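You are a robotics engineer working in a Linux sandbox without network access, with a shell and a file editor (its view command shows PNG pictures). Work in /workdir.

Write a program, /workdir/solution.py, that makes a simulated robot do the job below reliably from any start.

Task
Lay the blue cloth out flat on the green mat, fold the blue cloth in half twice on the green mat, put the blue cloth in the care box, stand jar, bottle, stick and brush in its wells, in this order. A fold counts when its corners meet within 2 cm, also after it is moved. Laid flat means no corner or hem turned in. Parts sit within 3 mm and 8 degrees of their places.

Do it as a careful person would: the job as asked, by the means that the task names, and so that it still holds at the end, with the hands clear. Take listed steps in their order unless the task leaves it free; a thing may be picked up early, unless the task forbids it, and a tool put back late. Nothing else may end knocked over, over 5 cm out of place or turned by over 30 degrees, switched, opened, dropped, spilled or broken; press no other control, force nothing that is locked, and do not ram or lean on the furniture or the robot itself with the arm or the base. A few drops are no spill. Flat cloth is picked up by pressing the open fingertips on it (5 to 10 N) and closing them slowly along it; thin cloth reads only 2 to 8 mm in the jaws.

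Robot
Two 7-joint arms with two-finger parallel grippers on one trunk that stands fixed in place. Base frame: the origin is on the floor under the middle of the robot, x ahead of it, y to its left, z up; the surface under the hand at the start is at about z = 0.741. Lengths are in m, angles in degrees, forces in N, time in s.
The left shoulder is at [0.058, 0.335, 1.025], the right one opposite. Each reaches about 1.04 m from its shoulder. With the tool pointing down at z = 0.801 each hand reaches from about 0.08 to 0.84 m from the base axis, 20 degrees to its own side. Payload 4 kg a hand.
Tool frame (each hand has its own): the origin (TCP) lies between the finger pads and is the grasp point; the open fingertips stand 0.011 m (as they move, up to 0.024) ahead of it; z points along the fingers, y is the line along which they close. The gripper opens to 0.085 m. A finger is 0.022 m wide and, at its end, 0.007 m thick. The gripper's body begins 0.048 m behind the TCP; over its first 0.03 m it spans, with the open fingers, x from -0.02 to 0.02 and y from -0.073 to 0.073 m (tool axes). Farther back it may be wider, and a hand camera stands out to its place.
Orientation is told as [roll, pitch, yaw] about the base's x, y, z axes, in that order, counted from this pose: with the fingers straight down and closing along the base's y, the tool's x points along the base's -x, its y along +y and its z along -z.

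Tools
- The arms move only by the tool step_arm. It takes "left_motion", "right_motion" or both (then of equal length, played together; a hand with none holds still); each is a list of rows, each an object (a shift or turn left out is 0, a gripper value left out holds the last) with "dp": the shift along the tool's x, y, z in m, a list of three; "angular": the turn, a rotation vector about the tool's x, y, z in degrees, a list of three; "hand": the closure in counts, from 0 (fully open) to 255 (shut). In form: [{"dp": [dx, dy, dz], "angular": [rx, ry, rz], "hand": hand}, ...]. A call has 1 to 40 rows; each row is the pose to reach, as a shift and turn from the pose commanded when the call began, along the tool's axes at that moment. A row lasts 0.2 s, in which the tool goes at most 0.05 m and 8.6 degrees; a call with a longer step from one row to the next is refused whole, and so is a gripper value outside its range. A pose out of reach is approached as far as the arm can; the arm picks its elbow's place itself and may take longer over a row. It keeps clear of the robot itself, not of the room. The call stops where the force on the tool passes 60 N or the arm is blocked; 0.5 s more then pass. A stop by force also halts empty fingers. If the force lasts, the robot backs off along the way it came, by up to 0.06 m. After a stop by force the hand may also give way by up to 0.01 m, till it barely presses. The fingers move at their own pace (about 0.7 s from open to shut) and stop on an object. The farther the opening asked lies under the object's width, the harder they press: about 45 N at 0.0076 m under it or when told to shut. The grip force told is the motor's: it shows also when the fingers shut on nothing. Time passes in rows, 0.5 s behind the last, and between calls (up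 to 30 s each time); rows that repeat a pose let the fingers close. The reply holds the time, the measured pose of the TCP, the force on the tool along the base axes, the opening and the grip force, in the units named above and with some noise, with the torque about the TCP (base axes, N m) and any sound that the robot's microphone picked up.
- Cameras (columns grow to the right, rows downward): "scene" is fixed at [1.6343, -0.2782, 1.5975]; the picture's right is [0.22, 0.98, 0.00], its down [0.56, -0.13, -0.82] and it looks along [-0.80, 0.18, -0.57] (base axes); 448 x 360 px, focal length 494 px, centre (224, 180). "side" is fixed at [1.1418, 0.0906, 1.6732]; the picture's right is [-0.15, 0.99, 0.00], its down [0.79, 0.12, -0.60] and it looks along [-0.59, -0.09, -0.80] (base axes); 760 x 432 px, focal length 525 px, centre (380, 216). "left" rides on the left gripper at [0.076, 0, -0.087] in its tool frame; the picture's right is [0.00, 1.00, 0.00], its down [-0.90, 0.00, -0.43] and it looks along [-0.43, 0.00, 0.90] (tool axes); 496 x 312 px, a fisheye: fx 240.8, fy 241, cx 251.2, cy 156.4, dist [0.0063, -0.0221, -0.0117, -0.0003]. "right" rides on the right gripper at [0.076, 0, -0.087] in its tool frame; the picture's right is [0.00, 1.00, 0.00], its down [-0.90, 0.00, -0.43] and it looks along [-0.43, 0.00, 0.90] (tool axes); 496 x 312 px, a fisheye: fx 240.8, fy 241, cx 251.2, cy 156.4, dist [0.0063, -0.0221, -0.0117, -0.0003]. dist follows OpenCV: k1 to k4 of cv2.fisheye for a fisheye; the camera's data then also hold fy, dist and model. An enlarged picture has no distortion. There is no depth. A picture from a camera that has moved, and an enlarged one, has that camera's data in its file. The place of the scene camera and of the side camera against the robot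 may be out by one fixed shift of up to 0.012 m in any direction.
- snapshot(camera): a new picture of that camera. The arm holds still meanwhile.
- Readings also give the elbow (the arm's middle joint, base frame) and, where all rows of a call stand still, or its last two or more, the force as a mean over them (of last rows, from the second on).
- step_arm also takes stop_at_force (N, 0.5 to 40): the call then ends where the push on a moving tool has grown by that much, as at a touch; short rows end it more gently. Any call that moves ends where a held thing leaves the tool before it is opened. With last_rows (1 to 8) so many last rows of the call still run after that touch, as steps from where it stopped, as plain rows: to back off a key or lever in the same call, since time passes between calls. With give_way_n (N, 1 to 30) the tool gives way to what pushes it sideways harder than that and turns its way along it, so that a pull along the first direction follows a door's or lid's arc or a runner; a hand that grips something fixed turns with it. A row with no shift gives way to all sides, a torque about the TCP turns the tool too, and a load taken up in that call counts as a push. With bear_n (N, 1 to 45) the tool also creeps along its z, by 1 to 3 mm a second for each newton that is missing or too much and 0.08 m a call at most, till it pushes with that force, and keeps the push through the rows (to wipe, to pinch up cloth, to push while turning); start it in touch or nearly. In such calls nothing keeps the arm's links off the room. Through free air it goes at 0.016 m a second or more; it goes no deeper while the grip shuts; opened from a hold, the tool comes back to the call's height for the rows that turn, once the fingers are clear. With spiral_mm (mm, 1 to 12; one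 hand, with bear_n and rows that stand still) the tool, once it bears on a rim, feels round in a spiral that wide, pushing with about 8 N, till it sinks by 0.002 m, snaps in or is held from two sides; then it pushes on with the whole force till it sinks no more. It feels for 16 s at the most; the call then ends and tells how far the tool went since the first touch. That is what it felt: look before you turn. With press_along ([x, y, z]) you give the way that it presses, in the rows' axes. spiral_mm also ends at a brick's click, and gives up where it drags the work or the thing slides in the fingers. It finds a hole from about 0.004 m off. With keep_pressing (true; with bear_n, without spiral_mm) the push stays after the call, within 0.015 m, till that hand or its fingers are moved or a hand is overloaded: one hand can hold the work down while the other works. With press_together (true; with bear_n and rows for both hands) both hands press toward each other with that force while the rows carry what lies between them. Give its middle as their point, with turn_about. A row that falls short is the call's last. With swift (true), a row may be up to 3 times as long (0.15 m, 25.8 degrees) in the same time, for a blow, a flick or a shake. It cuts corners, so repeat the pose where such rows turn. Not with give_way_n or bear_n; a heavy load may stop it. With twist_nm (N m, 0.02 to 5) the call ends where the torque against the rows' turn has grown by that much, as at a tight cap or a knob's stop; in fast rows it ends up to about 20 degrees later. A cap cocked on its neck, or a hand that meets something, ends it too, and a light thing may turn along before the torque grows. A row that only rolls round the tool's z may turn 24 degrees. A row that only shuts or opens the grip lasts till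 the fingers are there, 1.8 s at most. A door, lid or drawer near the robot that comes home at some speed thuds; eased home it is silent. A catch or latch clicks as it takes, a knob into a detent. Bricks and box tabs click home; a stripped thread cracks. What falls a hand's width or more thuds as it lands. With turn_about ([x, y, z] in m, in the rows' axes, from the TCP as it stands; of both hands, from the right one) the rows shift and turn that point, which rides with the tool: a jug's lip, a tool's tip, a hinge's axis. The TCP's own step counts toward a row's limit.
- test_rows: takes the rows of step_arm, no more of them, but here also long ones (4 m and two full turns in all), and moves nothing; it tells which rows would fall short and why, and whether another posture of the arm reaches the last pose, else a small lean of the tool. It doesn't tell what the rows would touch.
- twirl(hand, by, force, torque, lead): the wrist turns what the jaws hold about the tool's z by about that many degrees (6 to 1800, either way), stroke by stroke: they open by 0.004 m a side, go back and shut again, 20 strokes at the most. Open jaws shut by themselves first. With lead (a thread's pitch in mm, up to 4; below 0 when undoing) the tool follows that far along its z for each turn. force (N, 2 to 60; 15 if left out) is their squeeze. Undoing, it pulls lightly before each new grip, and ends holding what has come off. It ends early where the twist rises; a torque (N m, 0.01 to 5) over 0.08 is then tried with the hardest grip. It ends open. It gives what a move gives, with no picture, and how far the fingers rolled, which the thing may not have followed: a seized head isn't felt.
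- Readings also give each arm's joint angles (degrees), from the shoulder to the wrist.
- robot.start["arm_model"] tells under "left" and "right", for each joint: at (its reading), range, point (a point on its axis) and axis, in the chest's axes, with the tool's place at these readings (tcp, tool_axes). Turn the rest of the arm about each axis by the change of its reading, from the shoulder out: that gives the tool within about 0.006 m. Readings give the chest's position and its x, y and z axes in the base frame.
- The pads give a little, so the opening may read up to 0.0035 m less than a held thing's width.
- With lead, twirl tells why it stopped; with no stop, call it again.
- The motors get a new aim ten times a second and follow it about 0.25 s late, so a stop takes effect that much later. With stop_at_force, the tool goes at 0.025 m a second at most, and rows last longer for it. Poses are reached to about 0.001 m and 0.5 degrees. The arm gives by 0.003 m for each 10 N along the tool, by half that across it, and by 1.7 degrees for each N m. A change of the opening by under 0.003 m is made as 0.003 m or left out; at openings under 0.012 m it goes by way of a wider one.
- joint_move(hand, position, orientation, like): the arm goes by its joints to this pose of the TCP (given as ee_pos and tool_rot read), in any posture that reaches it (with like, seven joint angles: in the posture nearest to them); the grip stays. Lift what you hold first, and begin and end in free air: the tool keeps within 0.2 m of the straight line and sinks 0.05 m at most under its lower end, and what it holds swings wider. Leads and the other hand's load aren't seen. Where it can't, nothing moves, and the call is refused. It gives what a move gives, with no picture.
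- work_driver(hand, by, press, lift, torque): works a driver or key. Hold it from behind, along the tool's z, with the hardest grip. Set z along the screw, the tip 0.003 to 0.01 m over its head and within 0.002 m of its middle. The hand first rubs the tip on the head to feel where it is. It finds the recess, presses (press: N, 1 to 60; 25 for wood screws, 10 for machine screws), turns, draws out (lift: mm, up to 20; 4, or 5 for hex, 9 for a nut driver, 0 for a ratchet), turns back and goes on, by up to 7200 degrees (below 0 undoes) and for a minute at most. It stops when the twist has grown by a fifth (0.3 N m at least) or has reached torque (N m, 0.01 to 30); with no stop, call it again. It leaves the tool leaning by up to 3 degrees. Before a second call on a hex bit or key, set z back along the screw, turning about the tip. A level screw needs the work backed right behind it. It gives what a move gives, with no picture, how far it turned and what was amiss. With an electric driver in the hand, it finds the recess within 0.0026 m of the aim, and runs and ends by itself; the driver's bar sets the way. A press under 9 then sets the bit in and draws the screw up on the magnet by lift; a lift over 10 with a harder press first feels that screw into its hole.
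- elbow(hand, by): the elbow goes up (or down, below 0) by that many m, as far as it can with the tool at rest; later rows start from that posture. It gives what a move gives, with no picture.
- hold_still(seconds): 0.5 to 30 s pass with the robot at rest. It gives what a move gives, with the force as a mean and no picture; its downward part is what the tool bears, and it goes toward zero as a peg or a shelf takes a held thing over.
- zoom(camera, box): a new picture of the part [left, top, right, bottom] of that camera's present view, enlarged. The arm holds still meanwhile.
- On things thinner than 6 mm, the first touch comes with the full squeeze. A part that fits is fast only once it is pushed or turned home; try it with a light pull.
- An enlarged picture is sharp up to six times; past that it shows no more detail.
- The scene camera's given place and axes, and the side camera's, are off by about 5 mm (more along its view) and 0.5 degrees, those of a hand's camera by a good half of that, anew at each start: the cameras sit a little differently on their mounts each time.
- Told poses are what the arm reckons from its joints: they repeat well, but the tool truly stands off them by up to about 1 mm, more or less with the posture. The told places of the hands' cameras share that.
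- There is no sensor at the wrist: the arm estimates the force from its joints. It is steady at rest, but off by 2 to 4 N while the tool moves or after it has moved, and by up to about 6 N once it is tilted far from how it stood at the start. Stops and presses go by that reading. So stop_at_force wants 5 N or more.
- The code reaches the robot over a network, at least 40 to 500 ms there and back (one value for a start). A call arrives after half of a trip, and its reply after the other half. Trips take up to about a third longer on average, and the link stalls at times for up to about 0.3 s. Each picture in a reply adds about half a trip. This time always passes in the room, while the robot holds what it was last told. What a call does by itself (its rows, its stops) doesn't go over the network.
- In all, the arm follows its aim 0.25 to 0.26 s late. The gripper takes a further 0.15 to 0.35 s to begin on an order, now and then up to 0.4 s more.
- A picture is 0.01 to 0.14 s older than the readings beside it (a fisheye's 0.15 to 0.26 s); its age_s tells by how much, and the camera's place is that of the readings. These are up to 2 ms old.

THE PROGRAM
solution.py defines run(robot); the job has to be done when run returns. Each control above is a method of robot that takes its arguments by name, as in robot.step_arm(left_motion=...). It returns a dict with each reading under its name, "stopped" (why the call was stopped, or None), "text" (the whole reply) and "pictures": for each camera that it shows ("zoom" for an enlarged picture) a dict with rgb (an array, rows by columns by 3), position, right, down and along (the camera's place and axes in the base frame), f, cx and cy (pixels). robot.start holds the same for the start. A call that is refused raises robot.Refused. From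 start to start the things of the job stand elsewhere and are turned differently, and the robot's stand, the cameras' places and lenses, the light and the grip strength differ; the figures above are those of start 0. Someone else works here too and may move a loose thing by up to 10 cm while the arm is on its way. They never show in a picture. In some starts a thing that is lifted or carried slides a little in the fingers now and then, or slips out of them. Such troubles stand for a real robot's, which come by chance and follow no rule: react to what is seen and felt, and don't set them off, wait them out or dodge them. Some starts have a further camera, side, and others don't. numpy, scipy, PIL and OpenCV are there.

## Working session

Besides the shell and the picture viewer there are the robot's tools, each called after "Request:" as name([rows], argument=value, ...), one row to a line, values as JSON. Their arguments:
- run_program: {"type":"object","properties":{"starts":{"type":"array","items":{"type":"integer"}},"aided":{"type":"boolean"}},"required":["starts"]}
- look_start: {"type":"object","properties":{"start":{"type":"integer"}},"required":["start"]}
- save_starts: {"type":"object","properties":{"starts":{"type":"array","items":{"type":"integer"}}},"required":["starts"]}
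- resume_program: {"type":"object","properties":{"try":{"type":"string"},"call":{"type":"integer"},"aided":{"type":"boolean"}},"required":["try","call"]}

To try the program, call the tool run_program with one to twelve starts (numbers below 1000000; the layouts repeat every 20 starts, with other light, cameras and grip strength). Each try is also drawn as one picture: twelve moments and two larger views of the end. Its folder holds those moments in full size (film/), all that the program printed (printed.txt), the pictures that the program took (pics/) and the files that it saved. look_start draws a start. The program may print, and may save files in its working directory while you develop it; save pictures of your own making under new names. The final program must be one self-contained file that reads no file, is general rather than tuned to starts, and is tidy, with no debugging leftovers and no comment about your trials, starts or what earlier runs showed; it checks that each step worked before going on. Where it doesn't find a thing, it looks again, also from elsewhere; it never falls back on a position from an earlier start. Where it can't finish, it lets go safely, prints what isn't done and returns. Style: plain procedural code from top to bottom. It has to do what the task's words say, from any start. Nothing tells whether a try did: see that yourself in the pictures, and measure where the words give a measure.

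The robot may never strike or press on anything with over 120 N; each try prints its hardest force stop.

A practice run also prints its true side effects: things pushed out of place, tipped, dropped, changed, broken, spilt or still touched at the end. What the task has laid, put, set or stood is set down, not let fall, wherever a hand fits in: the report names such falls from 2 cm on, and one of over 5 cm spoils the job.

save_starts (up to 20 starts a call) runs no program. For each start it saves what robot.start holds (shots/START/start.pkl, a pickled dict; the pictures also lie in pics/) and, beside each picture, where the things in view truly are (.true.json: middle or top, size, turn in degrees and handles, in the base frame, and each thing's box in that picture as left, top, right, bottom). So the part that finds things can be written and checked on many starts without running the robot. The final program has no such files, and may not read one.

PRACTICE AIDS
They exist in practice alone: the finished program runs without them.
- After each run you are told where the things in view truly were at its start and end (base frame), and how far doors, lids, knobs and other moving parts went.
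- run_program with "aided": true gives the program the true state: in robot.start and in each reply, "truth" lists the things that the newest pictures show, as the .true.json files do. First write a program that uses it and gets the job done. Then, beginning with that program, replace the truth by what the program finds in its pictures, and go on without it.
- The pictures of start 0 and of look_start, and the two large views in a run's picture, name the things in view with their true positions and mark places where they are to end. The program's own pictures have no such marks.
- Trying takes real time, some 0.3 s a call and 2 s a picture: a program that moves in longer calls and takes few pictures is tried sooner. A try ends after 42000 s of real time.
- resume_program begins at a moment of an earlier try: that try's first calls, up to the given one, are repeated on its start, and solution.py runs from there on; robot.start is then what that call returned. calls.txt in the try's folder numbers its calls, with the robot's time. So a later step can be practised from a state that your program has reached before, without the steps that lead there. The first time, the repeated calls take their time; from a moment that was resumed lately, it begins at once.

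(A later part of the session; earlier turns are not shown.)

```bash
cd /workdir && ls && wc -l src/*.py solution.py && cat dev/u6.py
```

```text
__pycache__
dev
pics
runs
shots
solution.py
src
start0
tmp
   357 src/a_base.py
    93 src/b_survey.py
   113 src/c_outline.py
   163 src/d_handle.py
   131 src/e_spread.py
    99 src/f_fold.py
   162 src/g_discs.py
    81 src/h_box.py
   249 src/i_things.py
  1531 solution.py
  2979 total
def guarded(f,*a):
    try: return f(*a)
    except Exception as e:
        import traceback; print(f.__name__,state['now']['time'],traceback.format_exc()[-250:] if not isinstance(e,Trouble) else e); raise SystemError
_bring=bring
def bring(hand,name,goal):
    d=DEV.get('drop')
    if d and d[0]==name and (d[1]=='box')==bool(ground(goal[:2])):
        DEV['drop']=None; start=pose(hand); q=start+d[2]*(goal-start); q[2]=max(goal[2],start[2]+0.02)
        if _bring(hand,name,q):
            go(hand,shifted(q,0,0,0.003,0,*((52 if name=='jar' else 33)*d[3]*unit(q[3]))),speed=0.1)
            set_grip([hand],width_of(name)+0.02); lift([hand],0.07); go(hand,np.r_[pose(hand)[:4],0,0],grip=0); peek('say','DROPPED',off_truth(name,q))
        return False
    return _bring(hand,name,goal)
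_travel=travel
def travel(*a,**k):
    if state['now']['time']>DEV.get('limit',1e9): raise Trouble('time limit')
    return _travel(*a,**k)
PLAN={0:(('bottle','brush'),('bottle','mat',0.15,1)),1:(('bottle','stick'),('stick','box',0.95,1)),2:(('jar','brush'),('brush','mat',0.7,1)),3:(('jar','bottle'),('jar','mat',0.8,1)),
 5:(('bottle','stick'),('bottle','box',0.3,1)),6:(('stick','brush'),('brush','box',0.9,1)),8:(('jar','stick'),('stick','box',0.2,-1)),10:(('jar','stick'),('stick','mat',0.5,1)),
 13:(('jar','brush'),('brush','mat',0.1,-1)),14:(('jar','bottle'),('bottle','box',0.9,1)),15:(('jar','bottle','stick','brush'),None),19:(('jar','bottle','stick','brush'),None)}
def run(robot):
    begin(Logged(robot)); names,DEV['drop']=PLAN[which()]; DEV['limit']=230
    try:
        guarded(survey_mat); guarded(survey_box)
        for name in names: guarded(stand_in_well,name)
    except SystemError: pass
    print(state['done'],'wall',DEV['wall'])
```

```bash
cd /workdir && cat src/a_base.py src/b_survey.py
```

```text
"""Spread a cloth on the mat, fold it twice, put it in the care box and stand four things in the box's wells.

A pose is [x, y, z, heading, lean x, lean y]: the place of the shut fingertips, the direction in which the
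hand's camera stands out, and the way the fingers point off the vertical, in degrees.
"""
import cv2
import numpy as np
from scipy import ndimage
from scipy.optimize import least_squares
from scipy.spatial.transform import Rotation

LEFT, RIGHT = 'left', 'right'
HANDS = (LEFT, RIGHT)
SIGN = {LEFT: 1, RIGHT: -1}
DOWN = np.diag([-1.0, 1.0, -1.0])
FULL = 0.085                                # widest opening
TIP = 0.024                                 # shut fingertips ahead of the TCP
WRIST = 0.334                               # wrist behind the fingertips
NEAREST, FARTHEST = 0.31, 0.712             # wrist from the shoulder
CAMERA = np.array([0.076, 0.0, -0.087])     # hand camera in the tool frame
SIGHT = np.array([-0.233, 0.0, 0.972])      # middle of the part of its view that the fingers leave free
BULK = np.array([[0, 0, 0.005, 0.03], [0, 0.04, -0.05, 0.035], [0, -0.04, -0.05, 0.035], [*CAMERA, 0.035],
                 [0, 0, -0.12, 0.05], [0, 0, -0.2, 0.06], [0, 0, -0.31, 0.09]])     # balls that hold a hand

state = {}


class Trouble(Exception):
    """The job cannot go on."""


# ---------------------------------------------------------------- geometry

def unit(degrees):
    return np.array([np.cos(np.radians(degrees)), np.sin(np.radians(degrees))])


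def angle(v):
    return np.degrees(np.arctan2(v[1], v[0]))


def wrap(degrees):
    return (degrees + 180) % 360 - 180


def norm(v):
    return np.linalg.norm(v, axis=-1)


def along(v):
    return v / max(norm(v), 1e-9)


def square_to(v):
    """The vector turned left by a right angle."""
    return np.array([-v[1], v[0]])


def above(xy, height=0.0):
    return np.array([xy[0], xy[1], state['table'] + height])


def shifted(q, *delta):
    return q + np.r_[delta, np.zeros(6 - len(delta))]


def tilt(lean):
    return Rotation.from_rotvec([lean[1], -lean[0], 0], degrees=True).as_matrix()


def frame(q):
    return tilt(q[4:]) @ Rotation.from_euler('z', q[3] + 180, degrees=True).as_matrix() @ DOWN


def backed(q, distance):
    return shifted(q, *(-distance * frame(q)[:, 2]))


def shoulder(hand):
    return state['chest'] + [0.058, 0.335 * SIGN[hand], 0]


def bearing(hand, p):
    return angle(np.asarray(p)[:2] - shoulder(hand)[:2])


def stretch(hand, q):
    return norm(backed(q, WRIST)[:3] - shoulder(hand))


def make_pose(hand, tip, heading, lean=(0, 0)):
    """The pose, with its heading counted the way the wrist can turn."""
    out = bearing(hand, tip)
    return np.array([*tip, out + wrap(heading - out), *lean], float)


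def reaching(hand, tip, heading, lean=(0, 0)):
    """The pose, leaning toward or away from the shoulder as far as the arm's reach asks."""
    q = make_pose(hand, tip, heading, lean)
    out = unit(bearing(hand, tip))
    for _ in range(70):
        if within_reach(hand, q):
            break
        q[4:] += out if stretch(hand, q) >= FARTHEST else -out
    return q


def raised(hand, q, height):
    return np.r_[q[:2], q[2] + height, q[3], reaching(hand, q[:3] + [0, 0, height], q[3], q[4:])[4:]]


def within_reach(hand, q):
    return NEAREST < stretch(hand, q) < FARTHEST


def apart(poses):
    """Whether both hands can be at these poses at once."""
    if any(q is None for q in poses.values()):
        return False
    left, right = (backed(poses[hand], TIP)[:3] + BULK[:, :3] @ frame(poses[hand]).T for hand in HANDS)
    room = norm(left[:, None] - right) - BULK[:, 3] - BULK[:, 3:]
    return room.min() > 0.02 and abs(wrap(angle(left[0] - right[0]) - 90)) < 108


# ---------------------------------------------------------------- motion

def call(name, **arguments):
    reply = getattr(state['robot'], name)(**arguments)
    if 'left_ee_pos' in reply:
        state['now'] = reply
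    return reply


def reading(hand, name):
    return state['now'][f'{hand}_{name}']


def tool(hand):
    axes = Rotation.from_euler('xyz', reading(hand, 'tool_rot'), degrees=True).as_matrix() @ DOWN
    return np.array(reading(hand, 'ee_pos'), float), axes


def pose(hand):
    tcp, axes = tool(hand)
    z = axes[:, 2]
    lean = along(z[:2]) * np.degrees(np.arctan2(norm(z[:2]), -z[2]))
    rough = bearing(hand, tcp) - SIGN[hand] * (8 + reading(hand, 'joint angles')[6])
    heading = rough + wrap(angle(tilt(lean).T @ axes[:, 0]) - rough)
    return np.array([*(tcp + TIP * z), heading, *lean])


def counts(width):
    return int(np.clip(round(255 * (1 - width / FULL)), 0, 255))


def tips_ahead(width):
    """How far the fingertips stand ahead of the TCP at this opening."""
    return np.interp(width, [0, 0.03, 0.05, 0.07, FULL], [TIP, 0.0232, 0.0208, 0.0163, 0.011])


def step(paths, widths=None, **options):
    """One call of step_arm; paths and widths give each hand's poses and openings row by row."""
    for hand, path in paths.items():
        tcp, axes = tool(hand)
        rows = []
        for i, q in enumerate(path):
            turn = Rotation.from_matrix(axes.T @ frame(q)).as_rotvec(degrees=True)
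            rows.append({'dp': (axes.T @ (backed(q, TIP)[:3] - tcp)).tolist(), 'angular': turn.tolist()})
            if widths and hand in widths:
                rows[-1]['hand'] = counts(widths[hand][i])
        options[hand + '_motion'] = rows
    return call('step_arm', **options)


def move(ways, speed=0.22, spin=40, grip=None, settle=0, **options):
    """Take the hands through their lists of poses together; tells whether they got to the end."""
    ways = {hand: np.vstack([pose(hand), *way]) for hand, way in ways.items()}
    legs = [np.diff(way, axis=0) for way in ways.values()]
    times = np.max([np.maximum(norm(leg[:, :3]) / speed, norm(leg[:, 3:]) / spin) for leg in legs], axis=0)
    marks = np.r_[0, np.cumsum(np.maximum(times, 1e-3))]
    count = int(np.ceil(marks[-1] / 0.2)) + 1
    pace = np.ones(count)
    pace[[0, -1]] = 0.5
    clock = np.r_[np.cumsum(pace) / pace.sum(), np.ones(settle)] * marks[-1]
    paths = {hand: np.array([np.interp(clock, marks, column) for column in way.T]).T for hand, way in ways.items()}
    if speed > 0.22 or spin > 40:
        options['swift'] = True
    done = 0
    while done < len(clock):
        part = {hand: path[done:done + 40] for hand, path in paths.items()}
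        reply = step(part, {hand: [width] * 40 for hand, width in (grip or {}).items()}, **options)
        peek(reply)
        if reply['stopped'] and 'left the tool' in reply['stopped']:
            gaps = sum(norm((path - pose(hand)) * [1, 1, 1, 0.004, 0.004, 0.004]) for hand, path in part.items())
            done += int(np.argmin(gaps)) + 1
            done = min(done, len(clock) - 1) if gaps[-1] > 0.004 else done
        elif reply['stopped'] or any('out of reach' in key for key in reply):
            return False
        else:
            done += 40
    return True


def go(hand, *way, grip=None, **options):
    return move({hand: way}, grip=None if grip is None else {hand: grip}, **options)


def swivel(hand):
    """How far the elbow has swung outward from its highest place."""
    line = along(backed(pose(hand), WRIST)[:3] - shoulder(hand))
    side, elbow = along(np.cross([0, 0, 1], line)), reading(hand, 'elbow') - shoulder(hand)
    return SIGN[hand] * angle([elbow @ np.cross(line, side), elbow @ side])


def raise_elbows(hands):
    """Turning a hand swings its elbow; keep both clear of each other, and the right one of the wall."""
    for hand in 2 * list(hands):
        if not -40 < swivel(hand) < (16 if hand == RIGHT else 40):
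            call('elbow', hand=hand, by=0.3)


def travel(goals, grip=None, settle=0, height=0.16):
    """Brisk move through free air, at least so high above the table on the way."""
    if RIGHT in goals and goals[RIGHT][1] < state['mat'][1] - 0.22 and goals[RIGHT][3] > pose(RIGHT)[3] + 35:
        travel({**goals, RIGHT: reaching(RIGHT, above(state['mat'] - 0.12, 0.18), goals[RIGHT][3])}, grip)
    raise_elbows(goals)
    ways = {}
    for hand, goal in goals.items():
        start = pose(hand)
        far = norm(goal[:2] - start[:2]) > 0.03 or abs(goal[3] - start[3]) > 15
        lifts = [max(0, state['table'] + height - q[2]) if far else 0 for q in (start, goal)]
        ways[hand] = [raised(hand, start, lifts[0]), raised(hand, goal, lifts[1]), goal]
    return move(ways, speed=0.33, spin=80, grip=grip, settle=settle)


def lift(hands, height, speed=0.12, **options):
    return move({hand: [raised(hand, pose(hand), height)] for hand in hands}, speed=speed, **options)


def set_grip(hands, width):
    step({hand: [pose(hand)] for hand in hands}, {hand: [width] for hand in hands})


def rest_pose(hand):
    """Beside the work and above everything on the table."""
    if hand == LEFT:
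        return reaching(LEFT, above([0.44, 0.42], 0.3), 0, (10, 0))
    return reaching(RIGHT, above([0.44, state['mat'][1] - 0.38], 0.3), np.clip(pose(RIGHT)[3], -90, 0), (10, 0))


def holding(hand):
    return reading(hand, 'grip_width') > 0.0002


# ---------------------------------------------------------------- cameras

def project(pic, points):
    d = np.asarray(points, float) - pic['position']
    x, y, z = d @ pic['right'], d @ pic['down'], d @ pic['along']
    if pic.get('model') == 'fisheye':
        r = np.hypot(x, y) + 1e-12
        theta = np.arctan2(r, z)
        scale = np.where(theta < 1.2, theta * np.polyval([*pic['dist'][::-1], 1], theta ** 2), 1e3) / r
    else:
        scale = 1 / np.maximum(z, 1e-4)
    return np.stack([pic['cx'] + pic['f'] * x * scale, pic['cy'] + pic.get('fy', pic['f']) * y * scale], -1)


def colours(pic, points):
    """The colours in which a two-dimensional array of points shows; black outside the picture."""
    uv = project(pic, points).astype(np.float32)
    return cv2.remap(pic['rgb'], uv[..., 0], uv[..., 1], cv2.INTER_LINEAR).astype(np.float32)


def grid(centre, half, pitch):
    """Square array of places round a centre; rows run along x and columns along y."""
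    ticks = np.arange(-round(half / pitch), round(half / pitch) + 1) * pitch
    return np.stack(np.meshgrid(centre[0] + ticks, centre[1] + ticks, indexing='ij'), -1)


def plan(pic, places, height=0.0):
    """The picture as it falls on the level plane so high above the table."""
    return colours(pic, np.dstack([places, np.full(places.shape[:2], state['table'] + height)]))


def corrected(pic, error):
    """A hand camera's picture with the error of its mount (shift and turn, in tool axes) taken out."""
    axes = pic['axes']
    turn = Rotation.from_rotvec(axes @ error[3:]).as_matrix()
    return {**pic, 'position': pic['position'] + axes @ error[:3],
            **{name: turn @ pic[name] for name in ('right', 'down', 'along')}}


def without_fingers(pic, tcp, width):
    """The picture with the hand's own fingers blacked out."""
    rgb, end = pic['rgb'].copy(), tips_ahead(width) + 0.001
    for side in (-1, 1):
        points = [[x * half, side * y, z] for x in (-1, 1) for half, y, z in (
            (0.012, width / 2 - 0.001, end), (0.012, width / 2 + 0.009, end), (0.015, width / 2 + 0.022, end - 0.04),
            (0.02, width / 4, -0.06), (0.02, 0.075, -0.06))]
        corners = project(pic, tcp + points @ pic['axes'].T)
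        cv2.fillConvexPoly(rgb, cv2.convexHull(corners.astype(np.int32)), (0, 0, 0))
    return {**pic, 'rgb': rgb}


def hand_picture(hand, pic):
    tcp, axes = tool(hand)
    pic = {**pic, 'axes': axes, 'rgb': (pic['rgb'] * state['balance'][hand]).astype(np.float32)}
    return without_fingers(corrected(pic, state['mount'][hand]), tcp, reading(hand, 'grip_width'))


def snapshot(camera):
    pic = call('snapshot', camera=camera)['pictures'][camera]
    return hand_picture(camera, pic) if camera in HANDS else pic


def close_up(hand, target, radius):
    """Enlarged picture from a hand's camera of the ball round the target."""
    tcp, axes = tool(hand)
    lens = {**state['lens'][hand], 'position': tcp + axes @ CAMERA, 'right': axes @ [0, 1, 0],
            'down': axes @ [-0.902, 0, -0.431], 'along': axes @ [-0.431, 0, 0.902]}
    rows, columns = lens['rgb'].shape[:2]
    half = min(lens['f'] * np.arctan(radius / norm(target - lens['position'])), rows / 2)
    u, v = np.clip(project(lens, target), half, [columns - half, rows - half])
    box = [int(u - half), int(v - half), int(u + half), int(v + half)]
    return hand_picture(hand, call('zoom', camera=hand, box=box)['pictures']['zoom'])


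def look_pose(hand, target, distance, heading=None, slant=(0, 0)):
    """Pose from which the hand's camera looks down on the target, at no more slant than asked or needed."""
    out = bearing(hand, target)
    heading = out if heading is None else heading
    q = make_pose(hand, target, heading, 13.5 * unit(heading) + slant)
    for _ in range(50):
        q[:3] = target - frame(q) @ (CAMERA + SIGHT * distance - [0, 0, TIP])
        if within_reach(hand, q):
            break
        q[4:] += unit(out) if stretch(hand, q) >= FARTHEST else -unit(out)
    return q


def green(rgb):
    r, g, b = np.moveaxis(rgb + 1, -1, 0)
    return (g > 1.15 * r) & (g > 1.06 * b) & (g > 25)


def blue(rgb):
    r, g, b = np.moveaxis(cv2.GaussianBlur(rgb, (0, 0), 0.8) + 1, -1, 0)
    return (b > 1.25 * r) & (b > 1.03 * g) & (b > 45)


def largest(mask):
    labels, count = ndimage.label(ndimage.binary_opening(mask, iterations=2))
    if count == 0:
        return labels > 0
    return ndimage.binary_fill_holes(labels == 1 + np.argmax(np.bincount(labels.ravel())[1:]))


# ---------------------------------------------------------------- the mat and the cameras' mounts

MAT_GREEN = np.array([86, 124, 99])         # the hand cameras' colours are scaled to show the mat so


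def begin(robot):
    state.update(robot=robot, now=robot.start, table=0.741, chest=np.array(robot.start['chest position']),
                 lens={hand: robot.start['pictures'][hand] for hand in HANDS},
                 mount={hand: np.zeros(6) for hand in HANDS}, balance={hand: 1 for hand in HANDS},
                 mat=np.zeros(2), things={}, done=[])


def find_mat(pics):
    """Middle, turn and half side of the mat, from whatever the pictures show of it."""
    places = grid([0.6, 0], 0.7, 0.004)
    mask = largest(np.any([green(plan(pic, places)) for pic in pics], axis=0))
    if mask.sum() * 0.004 ** 2 < 0.08:
        return None
    middle, sides, turn = cv2.minAreaRect(places[mask].astype(np.float32))
    return np.array([*middle, (turn + 45) % 90 - 45, np.mean(sides) / 2])


def mat_edges(pic, mat, margin):
    """Rays to the points where the picture shows the mat's green next to bare wood, and the side of each."""
    rays, sides = [], []
    offsets = np.linspace(-margin, margin, 49)
    for side in (-1, 0, 1):
        out = unit(mat[2] + 90 * side)
        line = mat[:2] + out * mat[3] + np.outer(np.linspace(-0.93, 0.93, 60) * mat[3], square_to(out))
        strips = plan(pic, line[:, None] + offsets[:, None] * out)
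        inner, outer = strips[:, :8].mean(1), strips[:, -8:].mean(1)
        step_colour = inner - outer
        share = np.einsum('ijk,ik->ij', strips - outer[:, None], step_colour) / (norm(step_colour) ** 2 + 1)[:, None]
        good = green(inner) & (outer[:, 0] > 1.1 * outer[:, 1]) & (outer[:, 1] > outer[:, 2]) & (outer[:, 0] > 50)
        good &= np.abs(np.diff(ndimage.uniform_filter1d(share, 5, axis=1), axis=1)).sum(1) < 1.6
        edge = line + np.outer((np.clip(share, 0, 1).mean(1) * 2 - 1) * margin, out)
        rays += [above(p) - pic['position'] for p in edge[good]]
        sides += [side] * int(good.sum())
    return np.reshape(rays, (-1, 3)), np.array(sides, int)


def fit_mounts(views, mat):
    """Find the mat and the errors of the hand cameras' mounts that make all views of its edges agree."""
    spread = np.r_[[0.003] * 3, [0.006] * 3]
    x = np.r_[mat, state['table'], np.zeros(12)]
    for margin in (0.02, 0.01):
        seen = []
        for hand, pic in views:
            error = x[5:11] if hand == LEFT else x[11:]
            rays, sides = mat_edges(corrected(pic, error), x[:4], margin)
            seen.append((hand, pic, Rotation.from_rotvec(-pic['axes'] @ error[3:]).apply(rays), sides))

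        def misfit(x):
            parts = [(x[5:] / np.tile(spread, 2)), [(x[4] - state['table']) / 0.002]]
            for hand, pic, rays, sides in seen:
                error = x[5:11] if hand == LEFT else x[11:]
                eye = pic['position'] + pic['axes'] @ error[:3]
                rays = Rotation.from_rotvec(pic['axes'] @ error[3:]).apply(rays)
                points = eye[:2] + rays[:, :2] * ((x[4] - eye[2]) / rays[:, 2:])
                off = np.sum((points - x[:2]) * unit(x[2] + 90 * sides).T, 1) - x[3]
                parts.append(0.6 * np.arcsinh(off / (0.0004 + 0.002 * norm(rays))))
            return np.concatenate(parts)

        if sum(len(sides) for *_, sides in seen) < 150:
            return None
        x = least_squares(misfit, x, x_scale=np.r_[0.003, 0.003, 0.3, 0.003, 0.003, spread, spread]).x
    return x


def survey_mat():
    """Find the mat, then look at it from three sides with each hand to learn how their cameras sit."""
    pics = list(state['now']['pictures'].values())
    mat = find_mat([state['now']['pictures']['scene']])
    if mat is None:
        travel({hand: rest_pose(hand) for hand in HANDS}, settle=1)
        mat = find_mat(pics + [snapshot(camera) for camera in ('scene', *HANDS)])
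    if mat is None:
        raise Trouble('the mat was not found')
    state['mat'], views = mat[:2], []
    for heading, ahead, aside, height in ((-90, -0.06, 0.17, 0.28), (0, -0.17, 0.2, 0.13), (90, -0.04, 0.17, 0.3)):
        travel({hand: reaching(hand, above(mat[:2] + [ahead, aside * SIGN[hand]], height), heading * SIGN[hand])
                for hand in HANDS}, settle=2, height=0.13)
        views += [(hand, snapshot(hand)) for hand in HANDS]
    mat = find_mat([pic for _, pic in views])
    fit = None if mat is None else fit_mounts(views, mat)
    if fit is None:
        raise Trouble("the mat's edges were not seen")
    state.update({'mat': fit[:2], 'mat size': fit[3], 'table': fit[4], 'mount': {LEFT: fit[5:11], RIGHT: fit[11:]}})

    for hand in HANDS:
        seen = np.vstack([pic['rgb'][green(pic['rgb'])] for camera, pic in views if camera == hand])
        state['balance'][hand] = MAT_GREEN / np.median(seen, axis=0)
```

```bash
cd /workdir && cat src/c_outline.py src/d_handle.py
```

```text
# ---------------------------------------------------------------- seeing the cloth

PITCH = 0.0015          # of the cloth's plan views
SPACING = 0.004         # of the points on its outline
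HEM = 0.31              # rough length of a hem


def cloth_in(pic, centre, half=0.36):
    """The cloth's middle, area and outline (counterclockwise) in a picture, and whether all of it shows."""
    places = grid(centre, half, PITCH)
    view = plan(pic, places)
    mask = largest(blue(view))
    if mask.sum() * PITCH ** 2 < 0.004:
        return None
    border = max(cv2.findContours(mask.astype(np.uint8), cv2.RETR_EXTERNAL, cv2.CHAIN_APPROX_NONE)[0], key=len)[:, 0]
    line = ndimage.gaussian_filter1d(places[border[:, 1], border[:, 0]], 1.2, axis=0, mode='wrap')
    if np.sum(line[:, 0] * np.roll(line[:, 1], -1) - line[:, 1] * np.roll(line[:, 0], -1)) < 0:
        line = line[::-1]
    line = np.vstack([line, line[:1]])
    run = np.r_[0, np.cumsum(norm(np.diff(line, axis=0)))]
    marks = np.linspace(0, run[-1], int(run[-1] / SPACING), endpoint=False)
    seen = ndimage.binary_erosion(view.sum(-1) > 0, iterations=4)
    return {'middle': places[mask].mean(0), 'area': mask.sum() * PITCH ** 2, 'whole': not (mask & ~seen).any(),
            'outline': np.stack([np.interp(marks, run, line[:, k]) for k in (0, 1)], 1), 'pic': pic,
            'depth': ndimage.distance_transform_edt(mask) * PITCH, 'origin': places[0, 0]}


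def inside(cloth, points):
    """How far these points lie inside the cloth's outline."""
    cells = (np.asarray(points) - cloth['origin']) / PITCH
    return ndimage.map_coordinates(cloth['depth'], np.moveaxis(cells, -1, 0), order=1)


def turning(outline, reach):
    """The angle by which the outline turns left at each point, judged from so many points on either side."""
    return wrap(angle((np.roll(outline, -reach, 0) - outline).T) - angle((outline - np.roll(outline, reach, 0)).T))


def hems(cloth):
    """Stretches of the outline that may be a hem between two corners, the likeliest first."""
    outline = cloth['outline']
    count = len(outline)
    turn = turning(outline, 5)
    inward = unit(angle((np.roll(outline, -5, 0) - np.roll(outline, 5, 0)).T) + 90).T
    thin = inside(cloth, outline + 0.05 * inward) < 0.03
    peaks = np.nonzero((turn > 35) & (turn == ndimage.maximum_filter1d(turn, 11, mode='wrap')))[0]
    notches = np.nonzero((turn < -15) & (turn == ndimage.minimum_filter1d(turn, 11, mode='wrap')))[0]
    corners = {i: min(turn[i], 85, 190 - turn[i]) / 85 for i in peaks}
    starts = {**{(i + 4) % count: 0.4 for i in notches}, **corners}
    ends = {**{(i - 4) % count: 0.4 for i in notches}, **corners}
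    found = []
    for i, first in starts.items():
        for j, last in ends.items():
            between = np.arange(i, i + (j - i) % count + 1) % count
            length = len(between) * SPACING
            if 0.12 < length < 0.46 and norm(outline[i] - outline[j]) > 0.1:
                bends = turn[between[7:-7]]
                flaws = max(bends.max() - 30, 0) / 130 + max(-bends.min() - 12, 0) / 45 + 2 * thin[between[7:-7]].mean()
                misfit = max((HEM - 0.02 - length) / 0.12, (length - HEM - 0.02) / 0.05, 0)
                found.append((first + last - flaws - misfit + 3 * min(length - HEM, 0), outline[between]))
    return sorted(found, key=lambda hem: -hem[0])


def quadrangle(cloth):
    """Corners (counterclockwise) of the four straight lines that fit the outline, and how far it strays from each."""
    outline = cloth['outline']
    middle, sides, turn = cv2.minAreaRect(outline.astype(np.float32))
    lines, strays = [], []
    for k in range(4):
        out = unit(turn + 90 * k)
        u, v = (outline - middle) @ square_to(out), (outline - middle) @ out
        part = (np.abs(u) < 0.43 * sides[1 - k % 2]) & (v > 0)
        weights = np.ones(part.sum())
        for _ in range(6):
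            fit = np.polyfit(u[part], v[part], 1, w=weights)
            off = v[part] - np.polyval(fit, u[part])
            weights = 1 / np.hypot(off, 0.002)
        normal = out - fit[0] * square_to(out)
        lines.append([*normal, fit[1] + normal @ middle])
        strays.append(np.abs(off).max())
    lines = np.array(lines)
    corners = np.array([np.linalg.solve(lines[[k - 1, k], :2], lines[[k - 1, k], 2]) for k in range(4)])
    return corners, np.array(strays)


def flaws(cloth):
    """The quadrangle's corners and sides, and the worst gap between the cloth and each corner and each side."""
    corners, strays = quadrangle(cloth)
    gaps = np.array([norm(cloth['outline'] - corner).min() for corner in corners])
    return corners, norm(np.roll(corners, -1, 0) - corners), gaps, strays


def look_at_cloth(hand=None, radius=0.25):
    """Look down on the cloth, from wherever it takes to see all of it. With a hand given, the other stays put."""
    best = None
    for attempt in range(4):
        centre = state['cloth']
        eye = hand or (LEFT if centre[1] > 0.08 else RIGHT)
        view = look_pose(eye, above(centre), min(radius * 1.9 + 0.03 * attempt, 0.52))
        goals = {eye: view} if hand else {**{other: rest_pose(other) for other in HANDS}, eye: view}
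        travel(goals, grip={other: FULL for other in goals}, settle=1)
        cloth = cloth_in(close_up(eye, above(centre), radius * (1 + 0.15 * attempt)), centre)
        if cloth and cloth['whole'] and norm(cloth['outline'] - centre).max() < 1.25 * radius * (1 + 0.15 * attempt):
            state['cloth'] = cloth['middle']
            return cloth
        best = cloth or best
        cloth = cloth_in(snapshot(eye), centre, 0.6) or cloth_in(snapshot('scene'), state['mat'], 0.6)
        if cloth:
            state['cloth'] = cloth['middle']
    if best is None:
        raise Trouble('the cloth was not found')
    return best

# ---------------------------------------------------------------- handling the cloth

PAD = 0.011             # half the width of a finger
PINCH = 0.04            # opening from which flat cloth is gathered


def touch_pose(hand, place, heading, width=PINCH, lean=0):
    """Pose with both open fingertips on the table round the place; None where no lean along the heading reaches it.

    A lean that is asked for points the fingers away from the shoulder.
    """
    outward = 1 if abs(wrap(heading - bearing(hand, place))) < 90 else -1
    for extra in sorted(range(-25, 46), key=abs):
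        slope = outward * (lean + extra)
        q = make_pose(hand, above(place, PAD * abs(np.sin(np.radians(slope)))), heading, slope * unit(heading))
        q = backed(q, tips_ahead(width) - TIP)
        if within_reach(hand, q):
            return q
    return None


def corner_pose(hand, cloth, corner, heading=None, lean=0):
    """Pose nearest to a corner in which both fingertips come down on the cloth."""
    heading = bearing(hand, corner) if heading is None else heading
    rough = touch_pose(hand, corner, heading, lean=lean)
    heel = 0 if rough is None else np.clip(rough[4:] @ unit(heading) / 8, -1, 1) * 0.004
    pads = [(s * 0.007 - heel) * unit(heading) + t * (PINCH / 2 + 0.007) * unit(heading + 90)
            for s in (-1, 1) for t in (-1, 1)]
    places = grid(corner, 0.09, 0.002).reshape(-1, 2)
    shortfall = np.maximum(0.006 - inside(cloth, places[:, None] + pads).min(1), 0)
    return touch_pose(hand, places[np.argmin(norm(places - corner) + 30 * shortfall)], heading, lean=lean)


def bear(paths, widths, force):
    """Follow the paths while pressing on the table."""
    options = {'press_along': (-tool(next(iter(paths)))[1][2]).tolist()} if len(paths) == 1 else {}
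    reply = step(paths, widths, bear_n=force, **options)
    peek(reply)


def press(hands, force=8):
    bear({hand: [pose(hand)] * 3 for hand in hands}, None, force)


def land(poses, width, height=0.16):
    """Bring the open fingertips down and press them on the cloth; tells whether they got there."""
    grip = {hand: width for hand in poses}
    if not (all(q is not None for q in poses.values())
            and travel({hand: raised(hand, q, 0.045) for hand, q in poses.items()}, grip=grip, height=height)):
        return False
    raise_elbows(poses)
    if not move({hand: [shifted(q, 0, 0, 0.006)] for hand, q in poses.items()}, speed=0.1, grip=grip):
        return False
    press(poses)
    return True


def knead(widths, shifts, force=8):
    """Work the pressing fingers through these openings while each hand slides through its list of shifts."""
    jog = 0.0008 * (np.arange(len(widths)) % 2)         # rows that only work the grip would be slow
    paths = {hand: [shifted(shifted(pose(hand), *shift), tiny) for shift, tiny in zip(way, jog)]
             for hand, way in shifts.items()}
    bear(paths, {hand: widths for hand in shifts}, force)


def gather(hands, width=PINCH, sweep=(0, 0)):
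    """Close the pressing fingers slowly, so that the cloth rises between them."""
    widths = np.r_[np.linspace(width, 0.013, int(width / 0.0075))[1:], 0, 0, 0, 0, 0]
    way = np.outer(1 - np.r_[width, widths[:-1]] / width, sweep)
    knead(widths, {hand: way for hand in hands})


def held(hands):
    return all(holding(hand) for hand in hands)


def pinch(poses):
    """Pinch up the uppermost layer at these poses; tells whether every hand has it."""
    if not land(poses, PINCH):
        return False
    gather(poses)
    lift(poses, 0.02)
    peek('say', 'pinch', *[(hand[0], reading(hand, 'grip_width'), reading(hand, 'grip_force')) for hand in poses])
    return held(poses)


def nip(hand, edge, inward, depth, heading):
    """Pin the cloth so far inside its edge with one finger and sweep all layers up against it with the other."""
    width = depth + 0.01
    if not land({hand: touch_pose(hand, edge + (depth - width / 2) * inward, heading, width)}, width):
        return False
    gather([hand], width, (width / 2 - 0.003) * inward)
    return True


def let_go():
    """Set down whatever a hand holds of the cloth, and lift both hands clear."""
    full = [hand for hand in HANDS if 0.0002 < reading(hand, 'grip_width') < 0.015]
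    low = [hand for hand in HANDS if hand in full or pose(hand)[2] < state['table'] + 0.06]
    if len(full) == 1 and pose(full[0])[2] > state['table'] + 0.1:
        hand, other = full[0], LEFT if full[0] == RIGHT else RIGHT
        travel({other: rest_pose(other)})
        go(hand, *[reaching(hand, above(state['mat'] + [0, SIGN[hand] * aside], height), pose(hand)[3])
                   for aside, height in ((-0.1, 0.3), (0.12, 0.05))], speed=0.15)
        low = full
    if full:
        move({hand: [reaching(hand, above(pose(hand), 0.012), pose(hand)[3], pose(hand)[4:])] for hand in full},
             speed=0.12)
        set_grip(full, 0.03)
    if low:
        lift(low, 0.07)


def grasp(hands=HANDS, line=None):
    """How the hands stand on the line from the right to the left one: middle, direction and each hand's seat."""
    tips = np.array([pose(hand)[:2] for hand in hands])
    line = 90 + wrap(angle(tips[0] - tips[1]) - 90) if line is None else line
    seats = {hand: [(tip - tips.mean(0)) @ unit(line), pose(hand)[3] - line, 0] for hand, tip in zip(hands, tips)}
    return {'middle': tips.mean(0), 'line': line, 'seats': seats}


def carry(hold, *stations, speed=0.13, settle=0):
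    """Move the holding hands as one through stations of middle, height and lean; tells whether they still hold."""
    ways = {hand: [reaching(hand, above(middle + offset * unit(hold['line']), height), hold['line'] + heading,
                            own * unit(hold['line']) + lean) for middle, height, lean in stations]
            for hand, (offset, heading, own) in hold['seats'].items()}
    hold['middle'] = stations[-1][0]
    move(ways, speed=speed, spin=30, settle=settle)
    return held(ways)


def swing(hold, middle, height, line):
    """Carry the hanging cloth to a place, turning it on the way; tells whether the hands still hold."""
    count = int(abs(line - hold['line']) / 12) + 1
    rise = pose(next(iter(hold['seats'])))[2] - state['table']
    course = np.linspace([*hold['middle'], rise, hold['line']], [*middle, height, line], count + 1)[1:]
    ways = {hand: [reaching(hand, above(at[:2] + offset * unit(at[3]), at[2]), at[3] + heading, own * unit(at[3]))
                   for at in course] for hand, (offset, heading, own) in hold['seats'].items()}
    hold.update(middle=np.array(middle), line=line)
    move(ways, speed=0.14, spin=30, settle=2)
    return held(ways)


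def tauten(hold, span):
    """Draw the hands apart till the cloth between them is just taut, to this span at the most."""
    line = unit(hold['line'])
    slack = span - (pose(LEFT) - pose(RIGHT))[:2] @ line
    if slack > 0.003:
        taut = not go(LEFT, shifted(pose(LEFT), *(slack * line)), speed=0.05, stop_at_force=5)
        half = (pose(LEFT) - pose(RIGHT))[:2] @ line / 2 - 0.004 * taut
        hold['middle'] = (pose(LEFT) + pose(RIGHT))[:2] / 2
        for hand in HANDS:
            hold['seats'][hand][0] = SIGN[hand] * half
    peek('say', 'taut', slack, 2 * hold['seats'][LEFT][0], reading(LEFT, 'contact_force'), reading(LEFT, 'grip_width'), reading(RIGHT, 'grip_width'))
    return held(HANDS)


def lay(hold, foot, way, length, end, lean=0):
    """Let the hanging cloth's lower edge touch at the foot and lay the rest down along the way."""
    profile = [(0.1 * length, length - 0.018, 0), (0.6 * length, 0.55 * length, 0.5), (length - 0.02, 0.035, 1),
               (length + 0.008, end, 1)]
    return carry(hold, *[(foot + way * s, z, -way * lean * share) for s, z, share in profile], speed=0.11)
```

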